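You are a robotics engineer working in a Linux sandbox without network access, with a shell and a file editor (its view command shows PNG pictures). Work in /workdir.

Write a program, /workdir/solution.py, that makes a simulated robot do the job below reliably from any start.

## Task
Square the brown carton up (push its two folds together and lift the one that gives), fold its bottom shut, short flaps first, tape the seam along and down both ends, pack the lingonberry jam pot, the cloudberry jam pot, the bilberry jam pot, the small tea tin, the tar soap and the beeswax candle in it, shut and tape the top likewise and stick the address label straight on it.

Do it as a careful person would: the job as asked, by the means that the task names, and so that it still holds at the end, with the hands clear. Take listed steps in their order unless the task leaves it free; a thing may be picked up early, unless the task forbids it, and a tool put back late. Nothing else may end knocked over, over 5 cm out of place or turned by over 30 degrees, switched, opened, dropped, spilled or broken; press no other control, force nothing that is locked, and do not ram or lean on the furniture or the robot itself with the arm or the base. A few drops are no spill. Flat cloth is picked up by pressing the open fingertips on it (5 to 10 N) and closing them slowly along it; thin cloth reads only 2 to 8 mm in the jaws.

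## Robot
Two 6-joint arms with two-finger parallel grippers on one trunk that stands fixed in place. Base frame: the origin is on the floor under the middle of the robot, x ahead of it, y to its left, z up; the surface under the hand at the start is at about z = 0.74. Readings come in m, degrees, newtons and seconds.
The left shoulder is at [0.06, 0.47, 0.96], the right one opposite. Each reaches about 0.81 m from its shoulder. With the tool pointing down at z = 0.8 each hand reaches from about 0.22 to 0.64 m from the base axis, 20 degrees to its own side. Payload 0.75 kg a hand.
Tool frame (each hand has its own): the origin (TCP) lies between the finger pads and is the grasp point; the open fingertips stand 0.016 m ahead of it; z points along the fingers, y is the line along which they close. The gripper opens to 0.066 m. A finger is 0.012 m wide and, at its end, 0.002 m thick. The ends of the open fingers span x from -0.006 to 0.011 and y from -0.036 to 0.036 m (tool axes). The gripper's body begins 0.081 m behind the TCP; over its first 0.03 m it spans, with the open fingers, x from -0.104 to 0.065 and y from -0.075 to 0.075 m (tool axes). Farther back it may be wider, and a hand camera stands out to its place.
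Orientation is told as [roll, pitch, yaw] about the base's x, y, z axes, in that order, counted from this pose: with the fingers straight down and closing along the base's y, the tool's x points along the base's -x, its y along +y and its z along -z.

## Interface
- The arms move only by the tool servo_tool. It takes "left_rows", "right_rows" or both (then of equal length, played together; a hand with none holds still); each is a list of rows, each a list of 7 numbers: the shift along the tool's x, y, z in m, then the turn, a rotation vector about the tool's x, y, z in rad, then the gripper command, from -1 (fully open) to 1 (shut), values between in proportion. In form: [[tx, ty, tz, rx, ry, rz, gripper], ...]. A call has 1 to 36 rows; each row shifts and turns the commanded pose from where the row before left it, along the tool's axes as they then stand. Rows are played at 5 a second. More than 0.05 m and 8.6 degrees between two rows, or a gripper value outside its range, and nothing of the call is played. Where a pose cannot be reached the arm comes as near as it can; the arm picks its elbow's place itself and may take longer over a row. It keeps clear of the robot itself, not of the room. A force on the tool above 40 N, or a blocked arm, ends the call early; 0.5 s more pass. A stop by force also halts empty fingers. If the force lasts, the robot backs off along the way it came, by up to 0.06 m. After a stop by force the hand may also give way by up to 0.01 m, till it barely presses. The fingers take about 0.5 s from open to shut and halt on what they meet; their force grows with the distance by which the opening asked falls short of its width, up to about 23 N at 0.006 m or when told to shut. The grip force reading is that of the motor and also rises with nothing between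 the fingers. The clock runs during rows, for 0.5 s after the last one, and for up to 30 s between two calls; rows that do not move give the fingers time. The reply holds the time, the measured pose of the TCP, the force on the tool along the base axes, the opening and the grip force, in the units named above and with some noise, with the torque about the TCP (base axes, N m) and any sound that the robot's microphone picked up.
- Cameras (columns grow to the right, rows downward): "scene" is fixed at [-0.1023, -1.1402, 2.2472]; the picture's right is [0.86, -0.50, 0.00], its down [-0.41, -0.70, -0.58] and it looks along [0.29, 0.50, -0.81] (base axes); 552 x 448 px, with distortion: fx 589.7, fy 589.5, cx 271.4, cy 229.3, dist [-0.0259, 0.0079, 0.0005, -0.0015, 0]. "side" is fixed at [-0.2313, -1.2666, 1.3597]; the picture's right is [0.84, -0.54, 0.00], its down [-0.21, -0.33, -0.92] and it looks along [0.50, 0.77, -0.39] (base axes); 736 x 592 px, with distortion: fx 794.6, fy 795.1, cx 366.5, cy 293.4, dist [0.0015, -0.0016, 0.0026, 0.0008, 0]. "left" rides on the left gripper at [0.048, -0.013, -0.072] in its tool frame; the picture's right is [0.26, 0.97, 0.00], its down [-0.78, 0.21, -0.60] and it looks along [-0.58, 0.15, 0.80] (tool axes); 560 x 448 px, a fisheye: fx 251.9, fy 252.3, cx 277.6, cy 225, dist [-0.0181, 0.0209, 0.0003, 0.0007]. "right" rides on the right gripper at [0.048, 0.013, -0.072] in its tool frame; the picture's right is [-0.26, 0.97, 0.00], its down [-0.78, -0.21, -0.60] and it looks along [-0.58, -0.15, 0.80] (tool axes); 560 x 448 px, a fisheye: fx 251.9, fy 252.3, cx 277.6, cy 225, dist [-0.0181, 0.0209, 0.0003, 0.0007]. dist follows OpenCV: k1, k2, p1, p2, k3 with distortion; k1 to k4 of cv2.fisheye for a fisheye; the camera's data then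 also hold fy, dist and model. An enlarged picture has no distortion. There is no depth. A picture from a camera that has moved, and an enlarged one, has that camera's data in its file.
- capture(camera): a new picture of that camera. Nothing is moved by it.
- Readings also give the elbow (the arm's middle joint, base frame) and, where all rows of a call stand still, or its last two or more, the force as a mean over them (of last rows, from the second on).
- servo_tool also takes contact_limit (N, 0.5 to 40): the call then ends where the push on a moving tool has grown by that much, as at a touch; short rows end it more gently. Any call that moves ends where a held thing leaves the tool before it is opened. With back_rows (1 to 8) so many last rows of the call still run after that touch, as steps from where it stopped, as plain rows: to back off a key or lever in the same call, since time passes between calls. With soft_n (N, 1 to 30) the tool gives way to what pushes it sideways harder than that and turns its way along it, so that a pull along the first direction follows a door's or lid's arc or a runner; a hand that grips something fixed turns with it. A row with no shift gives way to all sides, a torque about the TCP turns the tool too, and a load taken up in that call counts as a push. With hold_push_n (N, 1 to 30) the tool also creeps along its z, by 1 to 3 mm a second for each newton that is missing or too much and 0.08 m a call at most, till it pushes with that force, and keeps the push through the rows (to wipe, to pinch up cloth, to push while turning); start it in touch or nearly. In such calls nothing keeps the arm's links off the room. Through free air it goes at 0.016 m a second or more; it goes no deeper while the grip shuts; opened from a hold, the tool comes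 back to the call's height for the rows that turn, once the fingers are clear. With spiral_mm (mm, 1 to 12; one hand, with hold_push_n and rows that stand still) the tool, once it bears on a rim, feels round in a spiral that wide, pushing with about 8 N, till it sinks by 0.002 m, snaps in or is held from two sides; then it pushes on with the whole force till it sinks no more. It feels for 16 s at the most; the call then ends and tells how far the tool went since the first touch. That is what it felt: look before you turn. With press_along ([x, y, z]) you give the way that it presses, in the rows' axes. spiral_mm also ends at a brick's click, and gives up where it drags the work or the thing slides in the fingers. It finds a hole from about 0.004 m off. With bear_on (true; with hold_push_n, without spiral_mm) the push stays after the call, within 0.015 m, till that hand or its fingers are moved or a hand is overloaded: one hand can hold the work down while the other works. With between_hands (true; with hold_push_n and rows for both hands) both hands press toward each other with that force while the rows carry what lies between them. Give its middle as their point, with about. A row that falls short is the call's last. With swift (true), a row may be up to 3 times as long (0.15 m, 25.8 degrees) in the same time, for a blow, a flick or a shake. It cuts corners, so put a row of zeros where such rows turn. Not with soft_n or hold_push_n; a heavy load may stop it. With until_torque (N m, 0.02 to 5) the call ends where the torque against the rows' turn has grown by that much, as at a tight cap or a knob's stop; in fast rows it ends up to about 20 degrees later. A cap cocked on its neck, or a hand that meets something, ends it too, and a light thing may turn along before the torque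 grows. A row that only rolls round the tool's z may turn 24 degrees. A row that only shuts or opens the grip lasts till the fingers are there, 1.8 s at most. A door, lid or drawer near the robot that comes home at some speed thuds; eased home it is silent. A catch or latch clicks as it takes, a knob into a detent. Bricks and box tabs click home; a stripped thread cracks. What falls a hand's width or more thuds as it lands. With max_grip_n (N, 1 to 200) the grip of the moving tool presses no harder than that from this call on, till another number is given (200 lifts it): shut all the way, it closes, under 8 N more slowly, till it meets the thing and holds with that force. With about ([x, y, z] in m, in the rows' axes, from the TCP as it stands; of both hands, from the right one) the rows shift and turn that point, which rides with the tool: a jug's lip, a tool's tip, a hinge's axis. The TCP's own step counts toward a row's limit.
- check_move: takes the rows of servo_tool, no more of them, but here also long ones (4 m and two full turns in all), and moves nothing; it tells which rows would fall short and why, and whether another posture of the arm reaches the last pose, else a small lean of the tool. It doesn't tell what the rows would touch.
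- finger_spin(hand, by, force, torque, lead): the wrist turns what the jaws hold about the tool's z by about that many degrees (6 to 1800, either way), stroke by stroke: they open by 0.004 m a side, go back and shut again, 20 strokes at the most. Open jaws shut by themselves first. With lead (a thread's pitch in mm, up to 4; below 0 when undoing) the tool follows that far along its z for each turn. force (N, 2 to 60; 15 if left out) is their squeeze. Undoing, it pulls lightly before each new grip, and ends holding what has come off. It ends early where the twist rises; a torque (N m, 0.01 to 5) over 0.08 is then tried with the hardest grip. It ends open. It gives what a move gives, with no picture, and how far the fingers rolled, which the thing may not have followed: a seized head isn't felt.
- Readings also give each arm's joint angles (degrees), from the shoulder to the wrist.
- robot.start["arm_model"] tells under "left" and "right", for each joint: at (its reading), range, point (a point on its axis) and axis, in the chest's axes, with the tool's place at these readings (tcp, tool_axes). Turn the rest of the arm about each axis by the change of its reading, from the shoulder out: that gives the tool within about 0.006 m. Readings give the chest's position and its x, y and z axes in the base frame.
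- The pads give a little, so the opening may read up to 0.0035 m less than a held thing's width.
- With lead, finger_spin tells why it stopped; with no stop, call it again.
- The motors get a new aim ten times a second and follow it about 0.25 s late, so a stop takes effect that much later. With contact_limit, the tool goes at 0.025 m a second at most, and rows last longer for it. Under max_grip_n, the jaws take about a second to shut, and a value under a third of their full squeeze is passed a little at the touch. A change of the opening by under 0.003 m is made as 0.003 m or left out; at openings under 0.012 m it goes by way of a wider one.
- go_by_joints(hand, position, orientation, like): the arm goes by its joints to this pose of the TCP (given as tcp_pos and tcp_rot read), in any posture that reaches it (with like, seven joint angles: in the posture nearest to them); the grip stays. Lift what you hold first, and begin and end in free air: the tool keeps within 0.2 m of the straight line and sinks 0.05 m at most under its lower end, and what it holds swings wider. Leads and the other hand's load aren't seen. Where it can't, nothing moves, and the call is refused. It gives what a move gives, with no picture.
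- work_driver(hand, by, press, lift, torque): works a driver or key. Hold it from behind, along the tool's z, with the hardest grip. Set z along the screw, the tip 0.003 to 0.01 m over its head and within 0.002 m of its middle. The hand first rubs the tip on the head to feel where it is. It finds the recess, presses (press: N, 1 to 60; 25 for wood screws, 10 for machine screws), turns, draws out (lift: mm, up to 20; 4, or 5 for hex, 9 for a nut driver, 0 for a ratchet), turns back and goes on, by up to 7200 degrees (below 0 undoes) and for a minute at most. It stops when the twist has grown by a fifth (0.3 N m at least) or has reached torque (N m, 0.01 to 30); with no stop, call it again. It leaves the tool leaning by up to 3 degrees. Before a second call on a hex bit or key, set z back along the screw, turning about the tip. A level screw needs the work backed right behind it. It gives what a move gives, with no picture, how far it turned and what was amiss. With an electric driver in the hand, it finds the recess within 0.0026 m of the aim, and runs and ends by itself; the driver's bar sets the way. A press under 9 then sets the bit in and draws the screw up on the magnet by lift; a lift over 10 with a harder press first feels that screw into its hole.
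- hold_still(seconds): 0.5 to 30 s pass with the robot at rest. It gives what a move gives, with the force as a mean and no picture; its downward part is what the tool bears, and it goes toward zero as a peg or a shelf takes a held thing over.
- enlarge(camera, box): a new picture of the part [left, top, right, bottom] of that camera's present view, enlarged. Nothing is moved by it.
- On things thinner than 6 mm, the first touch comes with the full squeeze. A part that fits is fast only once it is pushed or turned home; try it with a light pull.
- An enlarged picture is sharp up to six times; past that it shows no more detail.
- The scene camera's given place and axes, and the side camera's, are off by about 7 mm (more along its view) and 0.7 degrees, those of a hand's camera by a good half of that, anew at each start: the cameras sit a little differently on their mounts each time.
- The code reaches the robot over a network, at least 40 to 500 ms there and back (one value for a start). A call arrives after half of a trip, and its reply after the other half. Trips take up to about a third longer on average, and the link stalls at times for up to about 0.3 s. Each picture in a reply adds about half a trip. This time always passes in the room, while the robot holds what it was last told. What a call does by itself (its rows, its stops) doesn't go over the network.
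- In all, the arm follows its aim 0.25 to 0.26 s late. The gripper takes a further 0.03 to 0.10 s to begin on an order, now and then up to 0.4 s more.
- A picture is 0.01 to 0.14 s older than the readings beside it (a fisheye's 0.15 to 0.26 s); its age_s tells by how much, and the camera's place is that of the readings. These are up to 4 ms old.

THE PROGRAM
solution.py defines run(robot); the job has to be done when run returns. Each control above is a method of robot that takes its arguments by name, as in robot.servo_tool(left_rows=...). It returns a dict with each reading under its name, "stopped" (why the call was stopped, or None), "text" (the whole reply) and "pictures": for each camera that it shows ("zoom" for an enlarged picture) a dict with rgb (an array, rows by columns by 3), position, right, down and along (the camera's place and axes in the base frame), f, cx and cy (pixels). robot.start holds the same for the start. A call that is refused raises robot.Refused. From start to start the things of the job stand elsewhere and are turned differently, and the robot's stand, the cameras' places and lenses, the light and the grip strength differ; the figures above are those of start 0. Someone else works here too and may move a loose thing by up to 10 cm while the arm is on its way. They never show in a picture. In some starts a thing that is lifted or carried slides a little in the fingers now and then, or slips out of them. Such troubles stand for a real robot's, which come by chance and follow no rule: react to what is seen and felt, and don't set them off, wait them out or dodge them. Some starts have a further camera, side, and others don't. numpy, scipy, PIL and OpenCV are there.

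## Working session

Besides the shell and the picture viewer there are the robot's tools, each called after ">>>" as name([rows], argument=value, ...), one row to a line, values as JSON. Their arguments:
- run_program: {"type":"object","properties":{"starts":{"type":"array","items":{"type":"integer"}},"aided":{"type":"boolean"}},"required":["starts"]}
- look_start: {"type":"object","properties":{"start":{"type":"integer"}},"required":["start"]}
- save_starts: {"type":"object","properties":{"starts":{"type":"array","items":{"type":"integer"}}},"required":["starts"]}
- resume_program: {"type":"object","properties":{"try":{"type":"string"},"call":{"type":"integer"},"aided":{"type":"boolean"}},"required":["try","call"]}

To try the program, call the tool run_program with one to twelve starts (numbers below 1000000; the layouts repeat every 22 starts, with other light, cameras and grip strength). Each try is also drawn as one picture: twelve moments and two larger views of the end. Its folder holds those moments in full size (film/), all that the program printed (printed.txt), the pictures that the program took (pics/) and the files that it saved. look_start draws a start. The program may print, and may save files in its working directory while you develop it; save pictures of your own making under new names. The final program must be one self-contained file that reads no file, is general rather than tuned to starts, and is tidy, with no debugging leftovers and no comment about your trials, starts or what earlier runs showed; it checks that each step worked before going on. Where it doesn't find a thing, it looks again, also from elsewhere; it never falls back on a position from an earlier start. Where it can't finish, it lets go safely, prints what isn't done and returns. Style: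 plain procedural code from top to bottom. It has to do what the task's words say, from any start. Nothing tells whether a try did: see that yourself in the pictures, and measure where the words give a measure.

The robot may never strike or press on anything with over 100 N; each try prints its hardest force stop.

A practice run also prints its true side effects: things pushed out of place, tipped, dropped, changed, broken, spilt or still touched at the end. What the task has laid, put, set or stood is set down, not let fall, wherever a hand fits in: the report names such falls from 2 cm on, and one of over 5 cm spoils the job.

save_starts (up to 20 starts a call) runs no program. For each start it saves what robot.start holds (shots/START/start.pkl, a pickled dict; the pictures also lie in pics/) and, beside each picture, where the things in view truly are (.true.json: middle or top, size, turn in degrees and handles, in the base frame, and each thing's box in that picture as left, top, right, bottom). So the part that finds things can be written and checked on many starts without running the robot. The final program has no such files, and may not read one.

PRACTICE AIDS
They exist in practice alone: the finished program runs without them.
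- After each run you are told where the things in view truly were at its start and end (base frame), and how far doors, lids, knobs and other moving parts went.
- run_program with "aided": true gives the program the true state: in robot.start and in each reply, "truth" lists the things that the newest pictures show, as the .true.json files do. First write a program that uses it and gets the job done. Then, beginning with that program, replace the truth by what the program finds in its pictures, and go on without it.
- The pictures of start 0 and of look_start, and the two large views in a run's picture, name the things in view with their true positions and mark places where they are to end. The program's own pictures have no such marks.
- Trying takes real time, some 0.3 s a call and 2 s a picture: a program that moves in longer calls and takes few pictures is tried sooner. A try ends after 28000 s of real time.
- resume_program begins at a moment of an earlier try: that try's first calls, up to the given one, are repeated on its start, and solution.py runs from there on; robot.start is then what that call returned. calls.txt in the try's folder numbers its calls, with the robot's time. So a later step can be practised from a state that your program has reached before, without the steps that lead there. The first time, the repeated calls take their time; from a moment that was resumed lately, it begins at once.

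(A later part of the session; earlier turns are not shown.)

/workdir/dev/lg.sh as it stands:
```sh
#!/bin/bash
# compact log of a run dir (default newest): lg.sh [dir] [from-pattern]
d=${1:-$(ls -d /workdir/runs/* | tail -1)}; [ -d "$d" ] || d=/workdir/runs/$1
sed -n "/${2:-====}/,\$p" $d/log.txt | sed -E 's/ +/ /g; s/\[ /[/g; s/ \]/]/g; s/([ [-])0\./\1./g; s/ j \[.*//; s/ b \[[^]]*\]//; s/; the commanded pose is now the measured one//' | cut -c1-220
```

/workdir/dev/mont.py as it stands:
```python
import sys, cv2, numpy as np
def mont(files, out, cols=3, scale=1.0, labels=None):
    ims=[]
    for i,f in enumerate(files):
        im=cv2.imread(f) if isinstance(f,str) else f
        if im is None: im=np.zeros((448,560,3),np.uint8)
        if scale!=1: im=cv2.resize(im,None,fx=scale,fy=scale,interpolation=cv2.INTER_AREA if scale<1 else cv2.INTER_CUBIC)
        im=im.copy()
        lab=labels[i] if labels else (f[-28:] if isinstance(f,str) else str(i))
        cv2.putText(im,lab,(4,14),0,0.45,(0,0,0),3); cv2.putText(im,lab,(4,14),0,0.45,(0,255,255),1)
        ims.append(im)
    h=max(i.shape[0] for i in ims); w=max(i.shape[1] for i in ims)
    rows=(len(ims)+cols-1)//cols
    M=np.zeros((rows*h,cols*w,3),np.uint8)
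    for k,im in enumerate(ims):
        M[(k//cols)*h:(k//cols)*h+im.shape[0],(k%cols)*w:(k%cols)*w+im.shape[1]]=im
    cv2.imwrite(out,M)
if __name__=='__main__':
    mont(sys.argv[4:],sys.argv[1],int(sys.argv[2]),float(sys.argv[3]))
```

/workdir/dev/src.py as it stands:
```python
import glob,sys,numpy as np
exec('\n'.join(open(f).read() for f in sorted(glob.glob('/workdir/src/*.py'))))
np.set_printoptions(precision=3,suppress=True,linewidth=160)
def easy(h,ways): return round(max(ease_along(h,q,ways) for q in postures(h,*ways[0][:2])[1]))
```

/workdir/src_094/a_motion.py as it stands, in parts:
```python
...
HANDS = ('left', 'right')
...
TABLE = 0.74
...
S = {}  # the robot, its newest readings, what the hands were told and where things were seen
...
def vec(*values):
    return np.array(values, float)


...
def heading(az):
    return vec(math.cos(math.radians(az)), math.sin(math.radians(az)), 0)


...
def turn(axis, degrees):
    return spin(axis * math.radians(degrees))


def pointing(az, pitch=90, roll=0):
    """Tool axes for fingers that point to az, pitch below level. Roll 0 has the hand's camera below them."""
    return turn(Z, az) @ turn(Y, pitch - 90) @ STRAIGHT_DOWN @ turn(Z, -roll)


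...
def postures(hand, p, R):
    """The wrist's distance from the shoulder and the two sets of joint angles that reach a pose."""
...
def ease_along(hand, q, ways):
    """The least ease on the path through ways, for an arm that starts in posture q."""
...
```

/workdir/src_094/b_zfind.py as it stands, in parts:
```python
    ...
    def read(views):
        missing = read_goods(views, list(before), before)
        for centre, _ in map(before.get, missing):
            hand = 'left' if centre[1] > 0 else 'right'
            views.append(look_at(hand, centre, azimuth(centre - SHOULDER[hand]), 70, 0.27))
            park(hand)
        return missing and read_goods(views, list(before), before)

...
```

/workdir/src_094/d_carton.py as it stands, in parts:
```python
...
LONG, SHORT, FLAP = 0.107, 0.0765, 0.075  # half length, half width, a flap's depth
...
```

```bash
cd /workdir && bash dev/lg.sh 094_start24 '==== *turn_over' | cut -c1-220 | head -70
```

```text
==== turn_over 402 t755 09:40:55
[403] t758 travel:306 l p [.359 .321 1.054] e [-1 1 -6] [0 1 0] F [-5 2 -4] gap 0
[404] t761 T turn_over:2060 l p [.346 .021 .948] e [-2 1 -8] [1 1 0] F [-6 5 3] gap 0
 LOW EASE (travel) -5 right turn_over:2060
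 detour right (0, .12)
[406] t767 travel:316 r p [.311 -.266 .955] e [3 1 -1] [-1 0 0] F [2 0 4] gap 66
[406] t767 T turn_over:2060 r p [.311 -.266 .955] e [3 1 -1] [-1 0 0] F [2 0 4] gap 66
 LOW EASE -6 right both:2052
[407] !! ['right hand out of reach, approached as far as the arm can: row 4 (row 4: joint 6 at its end (1 is at the shoulder); short by .017 m and .0 degrees)']
[407] t769 both:2052 l p [.341 -.008 .861] e [0 0 0] [0 0 0] F [-6 5 5] gap 0
[407] t769 both:2052 r p [.309 -.249 .888] e [0 0 0] [0 0 0] F [-5 -2 5] gap 66
 LOW EASE -4 right both:2052
[408] !! ['right hand out of reach, approached as far as the arm can: row 2 (row 2: joint 6 at its end (1 is at the shoulder); short by .006 m and .0 degrees)']
[408] t770 both:2052 l p [.342 -.01 .862] e [0 0 0] [0 0 0] F [-6 5 5] gap 0
[408] t770 both:2052 r p [.311 -.245 .885] e [0 0 0] [0 0 0] F [-5 0 6] gap 66
 LOW EASE -3 right both:2052
[409] !! ['right hand out of reach, approached as far as the arm can: row 2 (row 2: joint 6 at its end (1 is at the shoulder); short by .007 m and .0 degrees)']
[409] t771 both:2052 l p [.341 -.015 .863] e [0 0 0] [0 0 0] F [-6 6 4] gap 0
[409] t771 both:2052 r p [.313 -.238 .883] e [0 0 0] [0 0 0] F [-6 -1 5] gap 66
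[410] t774 both:2052 l p [.342 -.03 .94] e [1 2 -17] [1 1 0] F [-1 1 -6] gap 0
[410] t774 both:2052 r p [.317 -.199 .948] e [-1 -3 -9] [-1 1 0] F [-1 -2 -7] gap 66
[411] t776 both:2052 l p [.331 -.089 .967] e [-2 1 10] [0 -1 0] F [-6 8 3] gap 0
[411] t776 both:2052 r p [.313 -.252 .961] e [4 1 4] [0 -1 0] F [7 2 -7] gap 66
[412] t778 both:2052 l p [.332 -.09 .959] e [0 0 2] [0 -1 0] F [-5 5 2] gap 0
[412] t778 both:2052 r p [.306 -.253 .958] e [-3 0 2] [0 -1 0] F [-7 2 4] gap 66
[413] t781 both:2052 l p [.334 -.091 .955] e [3 -1 -2] [0 0 0] F [5 -5 -3] gap 0
[413] t781 both:2052 r p [.312 -.255 .959] e [4 -2 2] [0 -1 0] F [4 1 2] gap 66
[414] t784 both:2052 l p [.331 -.091 .949] e [1 -1 -10] [0 0 0] F [8 -8 -6] gap 0
[414] t784 both:2052 r p [.308 -.253 .957] e [0 0 -3] [0 0 0] F [6 1 -7] gap 66
[415] t786 both:2052 l p [.33 -.091 .962] e [-3 -1 1] [0 1 0] F [-4 4 -2] gap 0
[415] t786 both:2052 r p [.304 -.253 .958] e [-6 0 -3] [0 1 0] F [-3 1 -5] gap 66
[416] t789 both:2052 l p [.336 -.092 .962] e [3 -1 1] [0 0 0] F [7 -8 -4] gap 0
[416] t789 both:2052 r p [.315 -.255 .962] e [5 -1 1] [0 0 0] F [7 0 -6] gap 66
[417] !! ['stopped in row 11 (left hand): the force on the tool passed its limit at 44 N (the readings are from after the stop); the commanded pose is now the me']
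[417] t792 both:2052 l p [.337 -.103 .932] e [0 0 0] [0 0 0] F [6 -7 -4] gap 0
[417] t792 both:2052 r p [.309 -.254 .861] e [0 0 0] [0 0 0] F [5 0 -10] gap 66
[418] t793 turn_over:2073 l p [.341 -.079 .927] e [0 -2 -4] [1 1 0] F [7 -9 -5] gap 0
[418] t793 turn_over:2073 r p [.305 -.277 .861] e [-1 1 0] [0 0 0] F [5 1 -6] gap 66
[419] t795 turn_over:2073 l p [.344 -.045 .958] e [-1 -1 -3] [1 1 0] F [6 -8 -6] gap 0
[419] t795 turn_over:2073 r p [.302 -.312 .891] e [1 1 0] [0 0 0] F [6 0 -8] gap 66
[420] t797 turn_over:2073 l p [.343 -.025 1.094] e [-5 -1 -8] [1 1 -1] F [2 -1 -5] gap 0
[420] t797 turn_over:2073 r p [.293 -.33 1.03] e [-5 3 -1] [0 1 0] F [0 1 -6] gap 66
[421] t800 travel:306 l p [.343 -.025 1.095] e [-5 -1 -7] [1 1 0] F [-1 -1 2] gap 66
[422] t803 T look_at:889 l p [.195 -.016 1.074] e [1 -1 -21] [2 0 0] F [0 0 -6] gap 66
[424] t807 T look_at:889 r p [.185 -.285 1.114] e [1 -1 -8] [-1 0 0] F [0 0 -5] gap 66
[426] t810 T park:1104 l p [.363 .319 1.053] e [3 -1 -7] [1 1 0] F [8 -4 3] gap 66
 box [.314 -.137 -7.422 88.243 -.124 -2.463 .551 63.749] .83
 ERR find_box -8,+3,-.4 tilt 90 f-2/1 n64/? l1/? r-0/? at [.314 -.137] -7 cpu 4
==== pack 426 t810 09:41:39
[427] t815 T slide_box:2085 r p [.3 -.216 .967] e [-3 -3 -5] [-1 0 0] F [-6 -6 -2] gap 66
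[428] t816 slide_box:2086 r p [.302 -.213 .943] e [-1 0 1] [0 0 0] F [0 0 4] gap 66
[429] !! ['stopped in row 5 (right hand): the force on the tool passed its limit at 42 N (the readings are from after the stop); the commanded pose is now the me']
[429] t818 slide_box:2088 r p [.306 -.195 .926] e [0 0 0] [0 0 0] F [-2 -3 3] gap 66
[430] t824 slide_box:2089 r p [.307 -.193 .929] e [1 1 3] [0 0 0] F [0 -1 4] gap 16
[431] t828 slide_box:2090 r p [.368 -.324 .845] e [1 3 3] [0 -1 0] F [1 1 5] gap 0
[432] t830 slide_box:2092 r p [.368 -.325 .845] e [1 2 3] [0 0 0] F [-2 0 2] gap 0
[433] t831 slide_box:2093 r p [.368 -.325 .844] e [1 1 2] [0 0 0] F [1 1 2] gap 40
[434] t833 lift_off:1313 r p [.364 -.33 .963] e [-3 -4 -9] [-1 1 0] F [0 0 -7] gap 40
[435] t835 T look_at:889 l p [.224 -.095 1.083] e [-3 1 -12] [2 1 0] F [-3 14 -5] gap 66
[437] t837 travel:306 r p [.364 -.33 .966] e [-3 -4 -6] [-1 1 0] F [-2 0 -5] gap 66
[438] t839 T look_at:889 r p [.247 -.366 1.119] e [1 0 -2] [0 0 0] F [4 3 5] gap 66
[440] t841 T park:1104 l p [.363 .319 1.053] e [3 -1 -7] [1 1 0] F [9 -5 2] gap 66
 box [.321 -.118 -6.784 87.99 4.168 -3.073 90.066 97.113] .75
 ERR find_box -5,-4,+1.2 tilt 90 f-3/1 n97/? l90/? r4/? at [.321 -.118] -7 cpu 4
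[441] t847 T slide_box:2085 r p [.309 -.199 .966] e [-3 -5 -6] [-1 1 0] F [-6 -7 -2] gap 66
[442] t848 slide_box:2086 r p [.312 -.194 .942] e [0 0 0] [0 0 0] F [2 1 4] gap 66
[443] !! ['stopped in row 6 (right hand): the force on the tool passed its limit at 62 N (the readings are from after the stop); the commanded pose is now the me']
[443] t849 slide_box:2088 r p [.318 -.176 .925] e [0 0 0] [0 0 0] F [-2 -4 5] gap 66
[444] t856 slide_box:2089 r p [.318 -.173 .929] e [0 2 4] [0 0 -1] F [0 -2 6] gap 15
[445] !! ['stopped in row 6 (right hand): the force on the tool passed its limit at 48 N (the readings are from after the stop); the commanded pose is now the me']
```

```bash
cd /workdir && cat > /tmp/flip.py <<'E'
exec(open('/workdir/dev/src.py').read())
S['now']={h+'_joint angles':[0,0,0,0,0,0,0] for h in HANDS}
def ez(c,az,aside,r0=0,dip=6,swiv=0):
    f=heading(az+90)
    def pose(hand,out,shifted,angle):
        side=1 if hand=='left' else -1
        R=turn(f,angle)@pointing(az-90*side+swiv,dip*np.cos(np.radians(angle)),180)@turn(Z,r0)
        point=c+0.117*Z+shifted+side*(SHORT+0.002+out)*f
        return point-R@vec(0.002,0,0.016),R
    level,up=0*Z,0.1*Z-aside*f
    out=[]
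    for h in HANDS:
        path=[pose(h,0.05,0.1*Z,0),pose(h,0.02,level,0),pose(h,-0.01,level,0),pose(h,-0.01,0.1*Z,0),*[pose(h,-0.01,up,a) for a in (0,45,90,135,180,205,180)],pose(h,-0.01,up-0.147*Z,180),pose(h,0.04,up-0.14*Z,180)]
        rs=[(ease_along(h,q,path),q) for q in postures(h,*path[0])[1]]
        out.append(max(r[0] for r in rs))
    return out
for r0 in (0,-15,15):
  print('r0',r0)
  for x in (0.31,0.33,0.35,0.37,0.39,0.41):
    print(x,[ [tuple(int(v) for v in ez(vec(x,y,TABLE),az,0.05,r0)) for az in (-8,-3,3)] for y in (-0.14,-0.11)])
E
python3 /tmp/flip.py; grep -h "==== turn_over" -B3 runs/094*/log.txt | grep -o "at \[.*" | head -20
```

```text
r0 0
0.31 [[(10, -9), (11, -4), (8, 1)], [(12, -8), (13, -3), (7, 1)]]
0.33 [[(8, -5), (10, 0), (11, 4)], [(11, -5), (12, 0), (9, 5)]]
0.35 [[(6, -2), (8, 2), (10, 7)], [(9, -1), (11, 2), (12, 8)]]
0.37 [[(4, 1), (6, 5), (9, 8)], [(7, 1), (9, 6), (11, 10)]]
0.39 [[(2, 4), (5, 8), (7, 7)], [(5, 4), (8, 9), (10, 10)]]
0.41 [[(0, 7), (2, 11), (5, 7)], [(3, 7), (6, 12), (8, 10)]]
r0 -15
0.31 [[(10, -24), (11, -19), (13, -13)], [(12, -23), (14, -18), (15, -13)]]
0.33 [[(8, -20), (10, -15), (11, -10)], [(11, -19), (12, -15), (14, -9)]]
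0.35 [[(6, -17), (8, -12), (10, -7)], [(9, -16), (11, -12), (13, -6)]]
0.37 [[(4, -13), (6, -9), (9, -3)], [(7, -13), (9, -8), (11, -3)]]
0.39 [[(2, -10), (4, -6), (7, 0)], [(5, -10), (8, -5), (10, 0)]]
0.41 [[(0, -7), (2, -2), (5, 2)], [(3, -7), (6, -2), (8, 2)]]
r0 15
0.31 [[(5, 5), (0, 10), (-5, 8)], [(3, 6), (-1, 11), (-7, 11)]]
0.33 [[(8, 9), (2, 10), (-3, 8)], [(6, 9), (0, 13), (-5, 11)]]
0.35 [[(6, 12), (5, 10), (-1, 8)], [(8, 13), (3, 13), (-2, 10)]]
0.37 [[(4, 13), (7, 11), (1, 8)], [(8, 15), (6, 13), (0, 10)]]
0.39 [[(2, 13), (5, 11), (4, 7)], [(6, 16), (8, 13), (2, 10)]]
0.41 [[(0, 13), (2, 11), (5, 7)], [(3, 16), (6, 13), (5, 10)]]
```

```bash
cd /workdir && for r in runs/09[1-4]_*; do echo -n "$(basename $r) "; sed -n '/==== turn_over/,/==== pack/p' $r/log.txt | grep -E "LOW EASE|!!|box \[" | sed -E 's/ +/ /g' | cut -c1-70 | tr '\n' '|'; echo; done | grep -v ' $' | cut -c1-260
```

```text
(no output)
```

```bash
cd /workdir && for r in runs/09[1-4]_*; do echo -n "$(basename $r) "; sed -n '/==== *turn_over/,/==== *pack/p' $r/log.txt | grep -E "LOW EASE|!!|box \[|turn_over:.* l p" | sed -E 's/ +/ /g; s/0\././g; s/.*turn_over:.* l p (\[[^]]*\]).*/P\1/' | awk '/^P/{if(!n++)print;next}{print}' | cut -c1-64 | tr '\n' '|'; echo; done | grep -v ' $' | cut -c1-200
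```

```text
092_start0 P[.388 .018 .948]| box [ .357 -.194 -3.738 92.859 6.444 -.312 .998 5.752] .9|
092_start20 P[ .359 -.022 .951]| box [ .366 -.206 6.558 9.781 3.749 .068 1.737 5.932] .94|
092_start3 P[ .364 -.004 .952]| box [ .296 -.216 -2.755 84.045 8.086 -26.103 -.515 47.209] .5| box [ .341 -.217 -3.052 92.675 5.981 1.387 1.099 2.261] .86|
092_start5 P[ .358 -.006 .952]| LOW EASE (travel) -4 right turn_over:1907| LOW EASE -5 right both:1899| LOW EASE -5 right both:1899| LOW EASE -4 right both:1899| LOW EASE -3 right both:1899| box [ .31
093_start26 P[.377 .015 .952]| LOW EASE -0 right both:1988| LOW EASE -0 right both:1988| box [ .337 -.166 -1.015 92.559 2.266 .764 1.918 5.68 ] .95|
093_start28 P[.444 .019 .947]| box [ .427 -.087 -9.561 92.565 6.055 1.502 1.781 5.645] .96|
093_start29 P[.397 .013 .952]| box [ .356 -.194 -9.387 93.03 7.308 -1.315 .947 7.292] .87|
093_start30 P[.395 .016 .952]| box [ .355 -.195 -5.552 92.978 4.134 -.695 .575 7.78 ] .87|
093_start32 P[.375 .016 .952]| box [ .33 -.191 -5.147 93.764 3.405 .203 1.671 6.186] .92|
093_start37 P[.393 .015 .951]| box [ .361 -.196 -5.521 92.777 3.913 1.192 .531 6.491] .93|
094_start23 P[.377 .019 .952]| box [ .341 -.187 -8.418 93.269 4.102 -1.521 .937 7.348] .84|
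094_start24 P[.346 .021 .948]| LOW EASE (travel) -5 right turn_over:2060| LOW EASE -6 right both:2052|[407] !! ['right hand out of reach, approached as far as the arm| LOW EASE -4 right both:2052|[408
094_start27 P[.354 .017 .952]| LOW EASE (travel) -2 right turn_over:2060| LOW EASE -3 right both:2052| LOW EASE -3 right both:2052| LOW EASE -1 right both:2052| LOW EASE -1 right both:2052| box [ .313
094_start28 P[.446 .042 .948]| box [ .426 -.087 -9.29 92.782 2.811 1.589 1.476 5.148] .96|
094_start34 P[.444 .035 .948]| box [ .418 -.119 -5.82 93.077 3.057 1.449 1.141 5.295] .95|
094_start35 P[.4 .008 .948]| box [ .36 -.2 -9.154 92.626 3.263 -.258 .459 6.966] .92|
094_start38 P[.437 .029 .948]| LOW EASE -0 left both:2052| LOW EASE -0 left turn_over:2073| box [ .4 -.18 -5.856 92.217 7.321 1.558 1.231 6.177] .86|
094_start39 P[.382 .019 .949]| box [ .353 -.197 -11.364 92.91 6.417 1.356 .847 5.56 ] .94|
094_start41 P[.381 .007 .953]| LOW EASE -0 right both:2052| LOW EASE -0 right both:2052| box [ .344 -.205 -6.184 92.937 7.843 1.244 1.248 7.279] .93|
094_start43 P[.379 .024 .949]| box [ .344 -.187 -1.591 93.358 7.093 -1.632 1.789 8.331] .82|
```

```bash
cd /workdir && cat src/d_carton.py | sed -n '215,495p'
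```

```text
        go('left', stop, speed=0.06)
        O = O + ((tip('left') - O) @ ex + 0.108) * ex
    go('left', raised(stop, -0.006))
    first = max(17, S['wall angle'] + 3)
    start = fold_pose(O, az, first, 0)
    travel('right', (start[0] + 0.04 * ex + 0.08 * Z, *start[1:]), *[fold_pose(O, az, angle, 0) for angle in (first, 90, 135)])
    go('right', (start[0] + 0.03 * ex + 0.01 * Z, *start[1:]))
    trim('right')
    feel('right', start, -ex, -0.012, 0.04)
    O = O + ((tool('right')[0] - start[0]) @ ex - 0.002) * ex
    stop = tip('left')
    for angle in [a for a in (24, 32, 42, 52, 62, 72, 82) if a > first + 3]:
        spoke = sloping(ex, angle - 10)
        push = spoke @ S['now']['right_force']  # the fold sticks to the fingers, so a wrong radius is not fought
        trim('right', free=spoke if push > 8 else None, gain=0.7)
        S['bias']['right'][:3] += max(0, push - 13) / 1500 * spoke
        O, stop = O + ((tip('left') - stop) @ ex) * ex, tip('left')
        go('right', fold_pose(O, az, angle - 4, 0), fold_pose(O, az, angle, 0), speed=0.06)
    S['carton'], S['wall angle'], S['bias']['right'] = (O, az), 90, S['bias']['right'] * 0.3
    for squeeze in (0.016, 0.012, 0.008, 0.004):  # pressed on the table, the carton stays without the left hand
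        if go('right', fold_pose(O, az, 90, squeeze - 0.006), fold_pose(O, az, 94, squeeze), speed=0.06):
            break
    shift('left', 0.05 * Z - 0.03 * ex, 0.13 * Z - 0.09 * ex, 0.18 * Z - 0.16 * ex)
    S['bias']['right'] = np.zeros(6)
    go('right', *[fold_pose(O, az, a, squeeze - 0.002) for a in range(95, 121, 5)],
       *[fold_pose(O, az, a, squeeze - 0.006) for a in (125, 130, 135, 138)], speed=0.06, rest=25)
    peek_carton()
    go('right', *[fold_pose(O, az, a, 0.002) for a in range(135, 80, -10)], speed=0.07, rest=0)
    shift('right', 0.02 * (Z + ex), 0.08 * (Z + ex))


def square_up():
    """Pop the carton open and fold it over till its walls rest about square."""
    for height in (0.0043, 0.0035, 0.0053, 0.0043, 0.0065, 0.002, 0.004):
        place_carton()
        pop_open(height)
        find_tube()
        if S['wall angle'] > 7:
            break
        park('left')
    else:
        raise GiveUp('the carton does not give')
    for _ in range(3):
        fold_over()
        find_tube()
        if S['wall angle'] > 72:
            return
    raise GiveUp('the carton does not stay square')


def lift_tube(c, box_az):
    """Pinch the upper wall of the lying tube through its bottom end and stand the tube bottom up."""
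    O, az = S['carton']
    ex, ey = axes_of(az)
    pinch = (O + 0.153 * sloping(ex, S['wall angle']) + 0.007 * Z - 0.052 * ey, pointing(az + 90, 13, 90))
    before = (pinch[0] - 0.105 * ey + 0.006 * Z, pointing(az + 90, 15, 90), OPEN)
    put = (c - SHORT * heading(box_az + 90) + (HIGH + 0.003) * Z, pointing(box_az))
    carry = [raised(pinch, 0.11), (put[0] + vec(0.05, -0.05, 0.1), pointing(az + 90, 90, 90)), raised(put, 0.04)]
    travel('right', raised(before, 0.08), before, pinch, *carry, put)
    go('right', before)
    trim('right')
    go('right', pinch, speed=0.08)
    go('right', (*raised(pinch, 0.012), SHUT), speed=0.02, rest=3)
    held = go('right', *carry, speed=0.1, rate=30)
    if held:
        trim('right', free=Z)
        go('right', raised(put, -0.004), speed=0.04)
    set_grip('right', -0.2)
    lift_off('right', 0.14)
    S['box'], S['crease'] = (c, box_az), HIGH


def stand_up():
    for _ in range(3):
        lift_tube(*S['box place'])
        try:
            return find_box(**ALL_OPEN)
        except GiveUp:
            del S['box']
            find_tube()
    raise GiveUp('the carton does not stand')


# ---------------------------------------------------------------- shutting the flaps

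LOWER_TIP, UPPER_TIP, UNDER_TIP = vec(0.002, 0.036, 0.016), vec(0.002, -0.035, 0.016), vec(-0.004, 0, 0.016)


def on_flap(crease, inward, angle, r):
    """The point r from the crease on the outside of a flap that is folded in by angle."""
    return crease + r * sloping(inward, 90 - angle) + 0.002 * np.sin(np.radians(angle)) * sloping(inward, 180 - angle)


def far_flap_pose(crease, inward, angle, lift):
    """The lower finger draws the far short flap toward the robot."""
    R = pointing(azimuth(-inward), np.interp(angle, [60, 105], [36, 64]), 90)
    point = on_flap(crease, inward, angle, np.interp(angle, [25, 55], [FLAP, 0.058]))
    return point - np.interp(angle, [15, 50], [0.018, 0]) * sloping(inward, 13) + lift * Z - R @ LOWER_TIP, R, OPEN


def near_flap_pose(crease, inward, angle, lift):
    """The lower finger's back lies on the near short flap's edge."""
    pitch = np.interp(angle, [45, 75, 100], [13, 30, 42])
    R = turn(inward, np.interp(angle, [30, 70], [0, 16])) @ pointing(azimuth(inward), pitch, 90)
    over = 0.032 * sloping(inward, 22 - pitch)
    return on_flap(crease, inward, angle, FLAP) + over + lift * Z - R @ LOWER_TIP, R, OPEN


def short_flaps_pose(height, along, up, pitch):
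    """The lower finger's back keeps the near short flap down while the upper fingertip presses the far one."""
    c, az = S['box']
    e, f = axes_of(az)
    R = turn(e, 16) @ pointing(az, pitch, 90)
    return c + along * e + 0.005 * f + (height - 0.004 + up) * Z - R @ UPPER_TIP, R, OPEN


def long_flap_pose(crease, inward, angle, lift, over, yaw=0):
    """The shut fingers lie on a long flap's edge and reach over it."""
    d, pitch = turn(Z, yaw) @ inward, np.interp(angle, [55, 90], [5, 26])
    R = pointing(azimuth(d), pitch, 180)
    over = over / (d @ inward) * sloping(d, 18 - pitch)
    return on_flap(crease, inward, angle, FLAP) + over + lift * Z - R @ UNDER_TIP, R, SHUT


def lid_pose(height, along, over, lift):
    """The left fingertips press the shut flaps, over beyond the seam."""
    c, az = S['box']
    R = pointing(az - 80, np.interp(lift, [0, 0.04], [25, 21]), 180)
    return c + along * heading(az) + over * heading(az - 80) + (height + lift) * Z - R @ UNDER_TIP, R, SHUT


def hold_lid(height, along, over):
    go('left', lid_pose(height, along, over, -0.008), speed=0.05, rest=0)
    press_down('left', 16, 0 * Z, rest=7, bear_on=True)


def move_hold(height, along, over):
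    let_up('left')
    go('left', lid_pose(height, along, over, 0.04), lid_pose(height, along, over, 0.012))
    hold_lid(height, along, over)


def splay_long_flaps(height):
    """Bend the long flaps a little outward, so that the short ones pass between them."""
    c, az = S['box']
    R = pointing(az + 90)
    for side in (1, -1):
        out = side * heading(az + 90)
        path = [tip_at(c + across * out + (height + up) * Z, R, SHUT) for across, up in (
            (0.03, 0.14), (0.03, 0.055), (SHORT + 0.012, 0.055), (0.03, 0.055), (0.03, 0.14))]
        if side > 0:
            travel('right', *path)
        go('right', path[1])
        trim('right')
        go('right', path[2], speed=0.05, rest=5)
        go('right', path[3], rest=0)
    go('right', path[4])


def short_crease(height, end):
    c, az = S['box']
    e, f = axes_of(az)
    return c + end * LONG * e + 0.012 * f + (height - 0.004) * Z, -end * e


def crease_short_flap(height, end):
    """Fold a short flap right in, so that it springs back only half way."""
    steps = [(0, 0.06), (0, 0.015)] + [(a, np.interp(a, [30, 60], [-0.013, -0.007])) for a in range(0, 101, 10)]
    steps += [(80, 0.005), (60, 0.02), (55, 0.12)]
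    path = [(far_flap_pose if end > 0 else near_flap_pose)(*short_crease(height, end), *step) for step in steps]
    travel('right', *path)
    go('right', path[1])
    go('right', *path[2:-3], speed=0.04)
    go('right', *path[-3:], speed=0.08)


def left_flap_path(height):
    """The left fingers fold their long flap by its edge and let it spring back."""
    c, az = S['box']
    e, f = axes_of(az)
    steps = [(0, 0.06), (0, 0.02)] + [(a, -0.009) for a in (2, 12, 22, 33, 45, 55, 65, 75, 83)] + [(72, 0.02), (58, 0.04), (45, 0.055)]
    return [long_flap_pose(c + SHORT * f + 0.078 * e + height * Z, -f, a, lift, np.interp(a, [2, 22, 33], [0.02, 0.027, 0.025]),
                           np.interp(a, [45, 90], [4, 10])) for a, lift in steps]


def press_left_flap(height):
    """The left fingertips press their flap flat, short of the seam."""
    c, az = S['box']
    e, f = axes_of(az)
    crease, R = c + SHORT * f + 0.072 * e + height * Z, pointing(az - 80, 32, 180)
    path = [(on_flap(crease, -f, a, 0.045) + lift * Z - R @ UNDER_TIP, R, SHUT)
            for a, lift in ((44, 0.07), (44, 0.022), (44, 0), (52, -0.003), (61, -0.005), (70, -0.007), (80, -0.009), (90, -0.012))]
    if np.linalg.norm(tool('left')[0] - path[0][0]) > 0.12:
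        travel('left', raised(path[0], 0.03), *path, lid_pose(height, -0.065, 0.02, 0))
    go('left', *path[:2], speed=0.1)
    trim('left')
    go('left', *path[2:], speed=0.05)


def begin_left_flap(height):
    """The right hand holds both short flaps down till the left long flap leans over them.

    The left fingers press on that flap's edge all the while, which also keeps the box from sliding."""
    f, long_path = heading(S['box'][1] + 90), left_flap_path(height)
    travel('left', (long_path[0][0] + 0.08 * f, *long_path[0][1:]), *long_path)
    path = [short_flaps_pose(height, *step) for step in (
        (0.036, 0.17, 30), (0.036, 0.12, 30), (0.052, 0.078, 32), (0.062, 0.05, 35), (0.064, 0.03, 42),
        (0.065, 0.012, 50), (0.062, -0.004, 56), (0.058, -0.016, 58))]
    away = [(path[-1][0] + up * Z - aside * f, *path[-1][1:]) for up, aside in ((0.07, 0.008), (0.15, 0.03), (0.22, 0.15))]
    travel('right', *path, *away)
    move(left=long_path[:2], right=path[1:2], speed=0.1)
    trim('left')
    trim('right')
    go('left', long_path[2], speed=0.04)
    go('right', *path[2:], speed=0.04)
    peek(height)
    go('left', *long_path[3:6], speed=0.03, rest=3)
    peek(height)
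    go('right', away[0], speed=0.06, rest=0)
    go('right', *away[1:], rest=0)


def crease_left_flap(height):
    """Fold the left flap the rest of the way, so that it keeps the short flaps down by itself."""
    path = left_flap_path(height)
    go('left', *path[6:11], speed=0.05, rest=3)
    go('left', *path[11:], speed=0.08)


def fold_long_flaps(height):
    """Press the left flap flat, fold the right one, and hand both over to the left fingertips."""
    press_left_flap(height)
    peek(height)
    c, az = S['box']
    e, f = axes_of(az)
    steps = [(0, 0.06), (0, 0.015)] + [(a, -0.007) for a in range(0, 81, 10)] + [(88, -0.002)]
    path = [long_flap_pose(c - SHORT * f + 0.012 * e + height * Z, f, a, lift, 0.025) for a, lift in steps]
    travel('right', (path[0][0] - 0.04 * f, *path[0][1:]), *path)
    go('right', *path[:2])
    trim('right')
    go('right', *path[2:], speed=0.04)
    press_down('right', 7, 0 * Z, rest=6)
    peek(height)
    go('left', *[lid_pose(height, *step) for step in ((0.072, -0.035, 0.045), (-0.065, -0.04, 0.045), (-0.065, 0.02, 0.035), (-0.065, 0.02, 0.015))])
    hold_lid(height, -0.065, 0.02)
    let_up('right')
    shift('right', 0.06 * Z - 0.1 * f)


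def short_flaps_caught():
    return S['flaps']['left'] > 21 and S['flaps']['far'] > 66


def catch_short_flaps(height):
    """Fold the short flaps and get the left long flap over them."""
    bring_box(*S['box place'])
    for name, end in 2 * (('far', 1), ('near', -1)):
        if S['flaps'][name] < 40:
            crease_short_flap(height, end)
            find_box(['right'], **{name: 55})
    begin_left_flap(height)
    find_box(['right'], 0.04, far=85, near=85, left=35)
    if short_flaps_caught():
        crease_left_flap(height)
        find_box(['right'], 0.04, left=45)


def shut_flaps():
    """Fold the short flaps, then the long ones. The left hand is left holding them down."""
    for _ in range(4):
        if not short_flaps_caught():
            catch_short_flaps(S['crease'])
        if short_flaps_caught():
            fold_long_flaps(S['crease'])
            find_box(['right'], 0.04, **ALL_SHUT)
            if S['flaps']['right'] > 75:
                return
        let_up('left', 0.1)
        shift('left', 0.04 * Z + 0.08 * heading(S['box'][1] + 90))
        find_box(far=55, near=55, left=0, right=0)
    raise GiveUp('the flaps could not be shut')
```

```bash
cd /workdir && ls runs/094_start24 | grep -E "^p4(1|2)[0-9]" | head -30; ls runs/094_start24/pics | grep -E "^0?4[12]" | head; ls runs/094_start24/film; sed -n '/^def shape/,/^def /p' src/b_see.py | head -60
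```

```text
p423_turn_over_left.json
p423_turn_over_left.png
p425_turn_over_right.json
p425_turn_over_right.png
411_zoom.json
411_zoom.png
422_zoom.json
422_zoom.png
00_0s.png
01_34s.png
02_82s.png
03_117s.png
04_172s.png
05_219s.png
06_303s.png
07_380s.png
08_523s.png
09_725s.png
10_807s.png
11_915s.png
def shape(name, state, eye):
    """A thing's faces, each with its colour."""
    c, az = vec(state[0], state[1], TABLE), state[2]
    e, f = axes_of(az)
    if name == 'flat':
        return [('carton', cuboid_faces(c + along * e, az, length, width, height)[0])
                for along, length, width, height in ((-0.03, 0.075, 0.1235, 0.0075), (0.1506, 0.105, 0.1258, 0.0113))]
    if name == 'carton':
        return [('carton', face) for face in carton_faces(c + 0.003 * Z + SHORT * sloping(e, state[3]), e, Z, state[3], [0] * 8)]
    if name == 'box':
        flaps = [*state[4:8]] + [0 if S['crease'] == HIGH else 90] * 4
        return [('carton', face) for face in carton_faces(c + (S['crease'] - 0.048) * Z, e, f, state[3], flaps)]
    if name == 'gun':
        roll = c + 0.036 * e + 0.008 * f + 0.005 * Z
        reds = [arc(roll + 0.047 * Z, 0.036, 0, 342, 20), *cuboid_faces(c - 0.088 * e - 0.018 * f + 0.013 * Z, az, 0.063, 0.01, 0.027)]
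        return [('orange', face) for face in can_faces(roll, 0.0555, 0.047, eye)] + [('red', face) for face in reds]
    if name in ('label', 'stuck'):
        return [('white', cuboid_faces(c, az, LABEL_END + 0.0018, 0.0395, LABEL_HEIGHT if name == 'label' else LOW)[0])]
    if name == 'sheet':
        return [('white', c + 0.003 * Z + np.outer((1, -1, -1, 1), 0.21 * f) + np.outer((0, 0, 1, 1), 0.297 * sloping(e, 60)))]
    if name == SOAP:
        return [('card', face) for face in cuboid_faces(c, az, 0.033, 0.022, 0.026)]
    height, width, colour = GOODS[name.removeprefix('lying ')]
    colour = 'yellow' if colour == 'yellow' else 'can'
    if name in CANS:
        return [(colour, face) for face in can_faces(c + 0.002 * Z, width / 2, height - 0.0035, eye)]
    middle, T = c + width / 2 * Z, np.c_[Z, f, e if (eye - c) @ e > 0 else -e]
    return [(colour, middle + face @ T.T) for face in can_faces(-height / 2 * Z, width / 2, height, (eye - middle) @ T)]


def hidden(points, faces, eye):
```

```bash
cd /workdir && python3 dev/mont.py v/a.png 3 1 runs/094_start24/p423_turn_over_left.png runs/094_start24/p425_turn_over_right.png runs/094_start24/film/10_807s.png
```

```text
(no output)
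```

View /workdir/v/a.png

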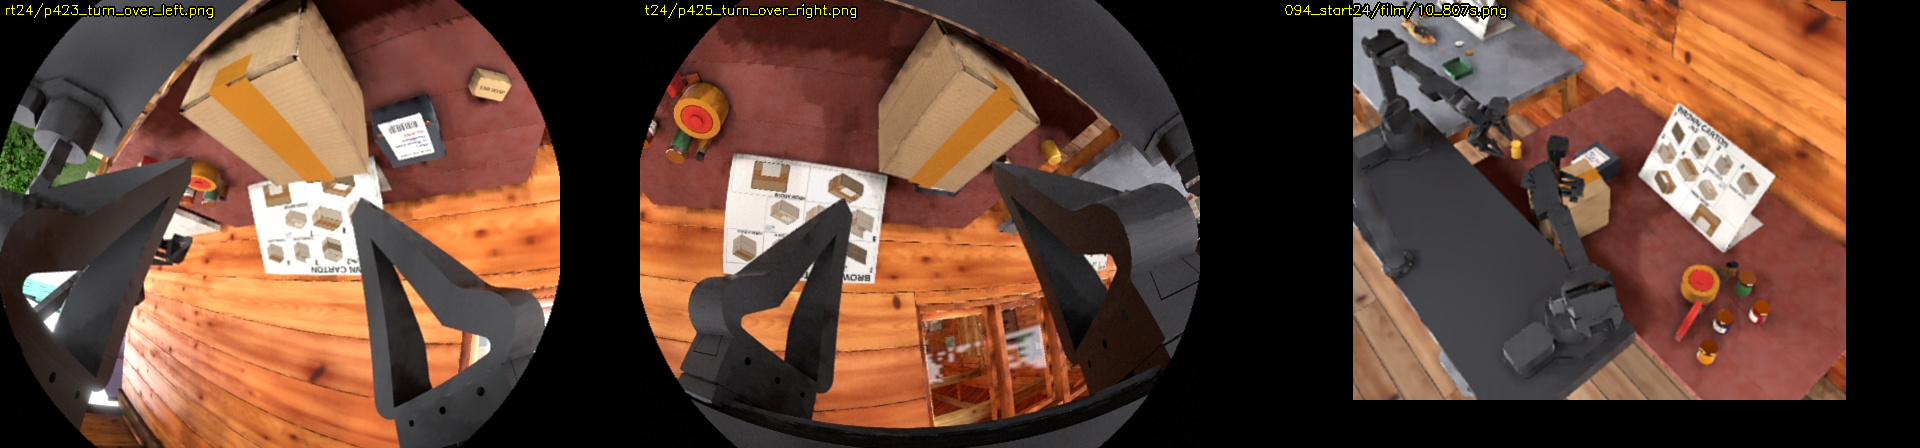

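```bash
cd /workdir && cat src/e_tape.py
```

```text
# ---------------------------------------------------------------- taping

GUN_GRIP, GUN_ROLLER = vec(-0.054, -0.0175, -0.008), vec(0.1455, -0.0535, -0.031)  # in the gun's axes, from its middle
GUN_HEIGHT = 0.029
GUN_IN_HAND = pointing(0, 52, 180)  # the gun swivels in the fingers till its handle rests on the gripper


def gun_grasp(pitch, twist=0):
    middle, az = S['gun']
    return middle + GUN_HEIGHT * Z + turn(Z, az) @ GUN_GRIP, pointing(az + twist, pitch, 180)


def easiest_gun_path(pitch):
    """The way down to the gun's handle, turned as little as the wrist allows."""
    grips = [gun_grasp(pitch, twist) for twist in (0, -2, 2, -4, 4, -6, 6, -8, 8)]
    paths = [[in_reach('right', raised(grip, 0.16)), raised(grip, 0.08), grip] for grip in grips]
    return max(paths, key=lambda path: min(best_posture('right', path)[0], 1))


def holding_gun():
    return S['grip']['right'] == SHUT and 0.014 < gap('right') < 0.03


def take_gun():
    """Lift the gun by its handle. Should it slip out, it is taken anew and later put back where it lay first."""
    home = None
    for _ in range(6):
        path = easiest_gun_path(85)
        travel('right', (*path[0], OPEN), *path[1:])
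        if not still_there('right', 'gun'):
            continue
        home, grasp = home or S['gun'], easiest_gun_path(85)[2]
        go('right', raised(grasp, 0.05))
        trim('right')
        if go('right', grasp, speed=0.08):
            set_grip('right', SHUT, rest=5)
        if holding_gun() and go('right', in_reach('right', raised(grasp, 0.1)), speed=0.05, rest=0):
            go('right', in_reach('right', raised(grasp, 0.24), 0.565), speed=0.1)
        if holding_gun():
            S['gun'], S['gun in hand'] = home, True
            return
        go('right', (*in_reach('right', raised(grasp, 0.16)), OPEN), rest=5)
    raise GiveUp('the tape gun could not be taken')


def swing_gun(pose):
    """Carry the gun to a pose by turning the wrist's joints evenly, which keeps the gun hanging."""
    for _ in range(3):
        start, q0 = S['aim']['right'], joints('right')
        q1 = min(postures('right', *pose[:2])[1], key=lambda q: abs(q[4] - q0[4]))
        w0, w1 = (p - WRIST_TO_TCP * R[:, 2] for p, R, *_ in (start, pose))
        ways = []
        for s in np.linspace(0.1, 0.9, 9):
            w, q = w0 + s * (w1 - w0), q0 + s * (q1 - q0)
            R = pose_of('right', np.r_[postures('right', w - WRIST_TO_TCP * Z, STRAIGHT_DOWN)[1][0][:3], q[3:]])[1]
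            ways.append((w + WRIST_TO_TCP * R[:, 2], R))
        if go('right', *ways, pose, speed=0.15, rate=32):
            return
    raise GiveUp('the tape gun could not be carried')


def put_gun_back():
    path = easiest_gun_path(75)
    swing_gun(in_reach('right', raised(path[2], 0.22), 0.565))
    go('right', path[1], speed=0.08)
    trim('right', free=Z)
    go('right', raised(path[2], 0.01), speed=0.05)
    set_grip('right', OPEN)
    lift_off('right', 0.15)
    S['gun in hand'] = False


def roller_pose(along, across, up, lean):
    """The hand's pose that has the roller's middle at a place over the seam, with the gun leaning back by lean."""
    c, az = S['box']
    e, f = axes_of(az)
    x, y = sloping(e, lean - 90), sloping(e, lean)
    G = turn(e, S['cant']) @ np.c_[x, y, np.cross(x, y)]
    roller = c + along * e + across * f + (S['crease'] + 0.002 + up) * Z
    return roller + G @ (GUN_GRIP - GUN_ROLLER), G @ GUN_IN_HAND


def roller_place():
    """Where the readings put the roller: along the seam, left of it and over the lid."""
    (p, R), (c, az) = tool('right'), S['box']
    return (p + R @ GUN_IN_HAND.T @ (GUN_ROLLER - GUN_GRIP) - c - (S['crease'] + 0.002) * Z) @ turn(Z, az)


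def settle_gun(pose, times=2, speed=0.05):
    for _ in range(times):
        if go('right', pose, speed=speed, rate=20):
            trim('right')


def ripped():
    """How often tape was heard to come off the roll since the last asking."""
    count, S['heard'] = S['heard'].count('rip'), ''
    return count


def press_on_wall(side, left, up, lean, steps):
    """Push the roller against an end wall, left of the seam, and draw it to the right till the tape takes.

    The gun gives in the fingers, so the push goes on for some steps after the hand has begun to lag."""
    e, lags, touched = heading(S['box'][1]), [], 0
    settle_gun(roller_pose(side * (LONG + 0.036), left, up, lean))
    peek_roller()
    ripped()
    for along in side * np.arange(LONG + 0.024, LONG - 0.05, -0.005):
        stopped = not go('right', roller_pose(along, left, up, lean), speed=0.03)
        if ripped():
            return True
        lags.append(side * (tool('right')[0] - S['aim']['right'][0]) @ e)
        touched += bool(touched or lags[-1] > min(lags) + 0.0035)
        if stopped or touched > steps or (not touched and side * along < LONG - 0.022):
            break
        trim('right', free=e, gain=0.6)
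    peek_roller()
    for across in np.arange(left - 0.007, left - 0.07, -0.007) if touched and not stopped else ():
        stopped = not go('right', roller_pose(along, across, up, lean), speed=0.03)
        if ripped():
            return True
        if stopped:
            break
    peek_roller()
    go('right', roller_pose(side * (LONG + 0.036), roller_place()[1], up, lean), speed=0.05)
    return False


def tape_wall(side, left, lean):
    for farther, up, steps in ((0, -0.016, 5), (0.016, -0.01, 6), (0.016, -0.022, 6), (0.03, -0.014, 7), (0.03, -0.003, 7)):
        if not holding_gun():
            break
        taken = press_on_wall(side, left + farther, up + 0.004 * (side < 0), lean, steps)
        peek_roller()
        log('wall', side, taken, lean, farther)
        if taken:
            return
    raise GiveUp('the tape does not take on an end wall')


def find_seam(along, left, push):
    """Press the roller on the lid, left of the seam, and draw it to the right till the tape takes; then centre it.

    Pressed and drawn to the left, the gun would swivel in the fingers."""
    f = heading(S['box'][1] + 90)
    for _ in range(4):
        settle_gun(roller_pose(along, left, 0.03, 10), times=1)
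        ripped()
        press_down('right', push, 0 * Z, rest=10)
        peek_roller()
        sunk = min(roller_place()[2] - 0.008, -0.002)
        for step in range(8 if holding_gun() else 0):
            if ripped():
                log('   top found', step, (roller_place() * 1000).round())
                return press_down('right', push, -(0.008 if step else 0.004) * f)
            press_down('right', push, -0.005 * f)
            if roller_place()[2] < sunk:  # it has rolled over the box's end
                along *= 0.78
                break
        else:
            left += 0.02
        let_up('right', 0.03)
    raise GiveUp('the tape does not take on the seam')


def roll_along(to, push):
    """Roll over the lid with a steady push till the tape has taken at to. Where it doesn't, seek the seam anew."""
    e = heading(S['box'][1])
    for _ in range(5):
        press_down('right', push, 0 * Z, rest=6)
        along, left, level = roller_place()
        taken, up = along, level
        while along > taken - 0.032 and not (along < -0.085 and up < level - 0.007):
            press_down('right', push, -0.012 * e, speed=0.04)
            before, (along, across, up), count = along, roller_place(), ripped()
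            log('   top at', (roller_place() * 1000).round(), count)
            taken, left = (along, across) if count else (taken, left)
            if taken < to:
                return
            if along > before - 0.004:
                break
            trim('right', free=e, gain=0.4)
        if taken < to + 0.012:
            return
        peek_roller()
        let_up('right', 0.03)
        find_seam(max(taken - 0.023, -0.096), left + 0.016, push)
        if roller_place()[0] < to:
            return
    raise GiveUp('the tape does not take all along the seam')


def cut_tape():
    """Tip the gun forward on the near wall till its blade cuts, and draw it away."""
    wall, across, up = roller_place()
    for off in (0.007, 0.001, -0.005):
        go('right', *[roller_pose(wall - off - out, across, up - 0.012, lean) for lean, out in ((45, 0), (32, 0), (24, 0.002), (16, 0.001))],
           roller_pose(wall - 0.04, across, -0.03, 25), speed=0.04, rate=15)
        log('cut low', 'snap' in S['heard'])
        go('right', roller_pose(wall - 0.04, across, 0.07, 15), speed=0.06, rate=20)
        log('cut', 'snap' in S['heard'])
        if 'snap' in S['heard']:
            return
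        go('right', roller_pose(wall - 0.04, across, up - 0.012, 45), speed=0.06, rate=20)
    raise GiveUp('the tape is not cut')


def tape_seam():
    """Tape up the far wall, along the seam and down the near wall, while the left hand keeps the flaps down."""
    height, f = S['crease'], heading(S['box'][1] + 90)
    take_gun()
    S['cant'] = 0
    swing_gun(roller_pose(0.06, -0.2, 0.08, 10))
    lean = next(a for a in range(8, 60) if postures('right', *roller_pose(LONG + 0.02, 0, -0.02, a))[0] < 0.563)
    go('right', roller_pose(LONG + 0.02, -0.04, 0.07, lean + 8))
    settle_gun(roller_pose(LONG + 0.036, 0.008, 0.04, lean + 6), times=1, speed=0.1)
    tape_wall(1, 0.008, lean)
    wall, across, _ = roller_place()
    log('wall at', wall - LONG, across)
    go('right', roller_pose(wall + 0.012, across, 0, 15), roller_pose(wall + 0.006, across, 0.034, 12), speed=0.04, rate=15)
    find_seam(0.082, across + 0.004, 4)
    peek_roller()
    roll_along(0.028, 4)
    peek_roller()
    move_hold(height, -0.04, -0.052)
    roll_along(-0.086, 3)
    peek_roller()
    along, across, _ = roller_place()
    let_up('right', 0.045)
    move_hold(height, -0.015, 0.005)
    go('right', roller_pose(along - 0.03, across, 0.04, 10), speed=0.05)
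    S['cant'] = -8  # keeps the wrist from straightening during the cut
    settle_gun(roller_pose(-LONG - 0.036, across + 0.012, 0.03, 61), times=1)
    tape_wall(-1, across + 0.012, 61)
    cut_tape()
    let_up('left', 0.08)
    shift('left', 0.05 * Z + 0.1 * f)
    go('right', roller_pose(-0.05, -0.2, 0.07, 10))
    put_gun_back()
    find_box(**ALL_SHUT)
    if max(S['flaps']['left'], S['flaps']['right']) < 65:
        raise GiveUp('the tape does not hold the flaps down')
```

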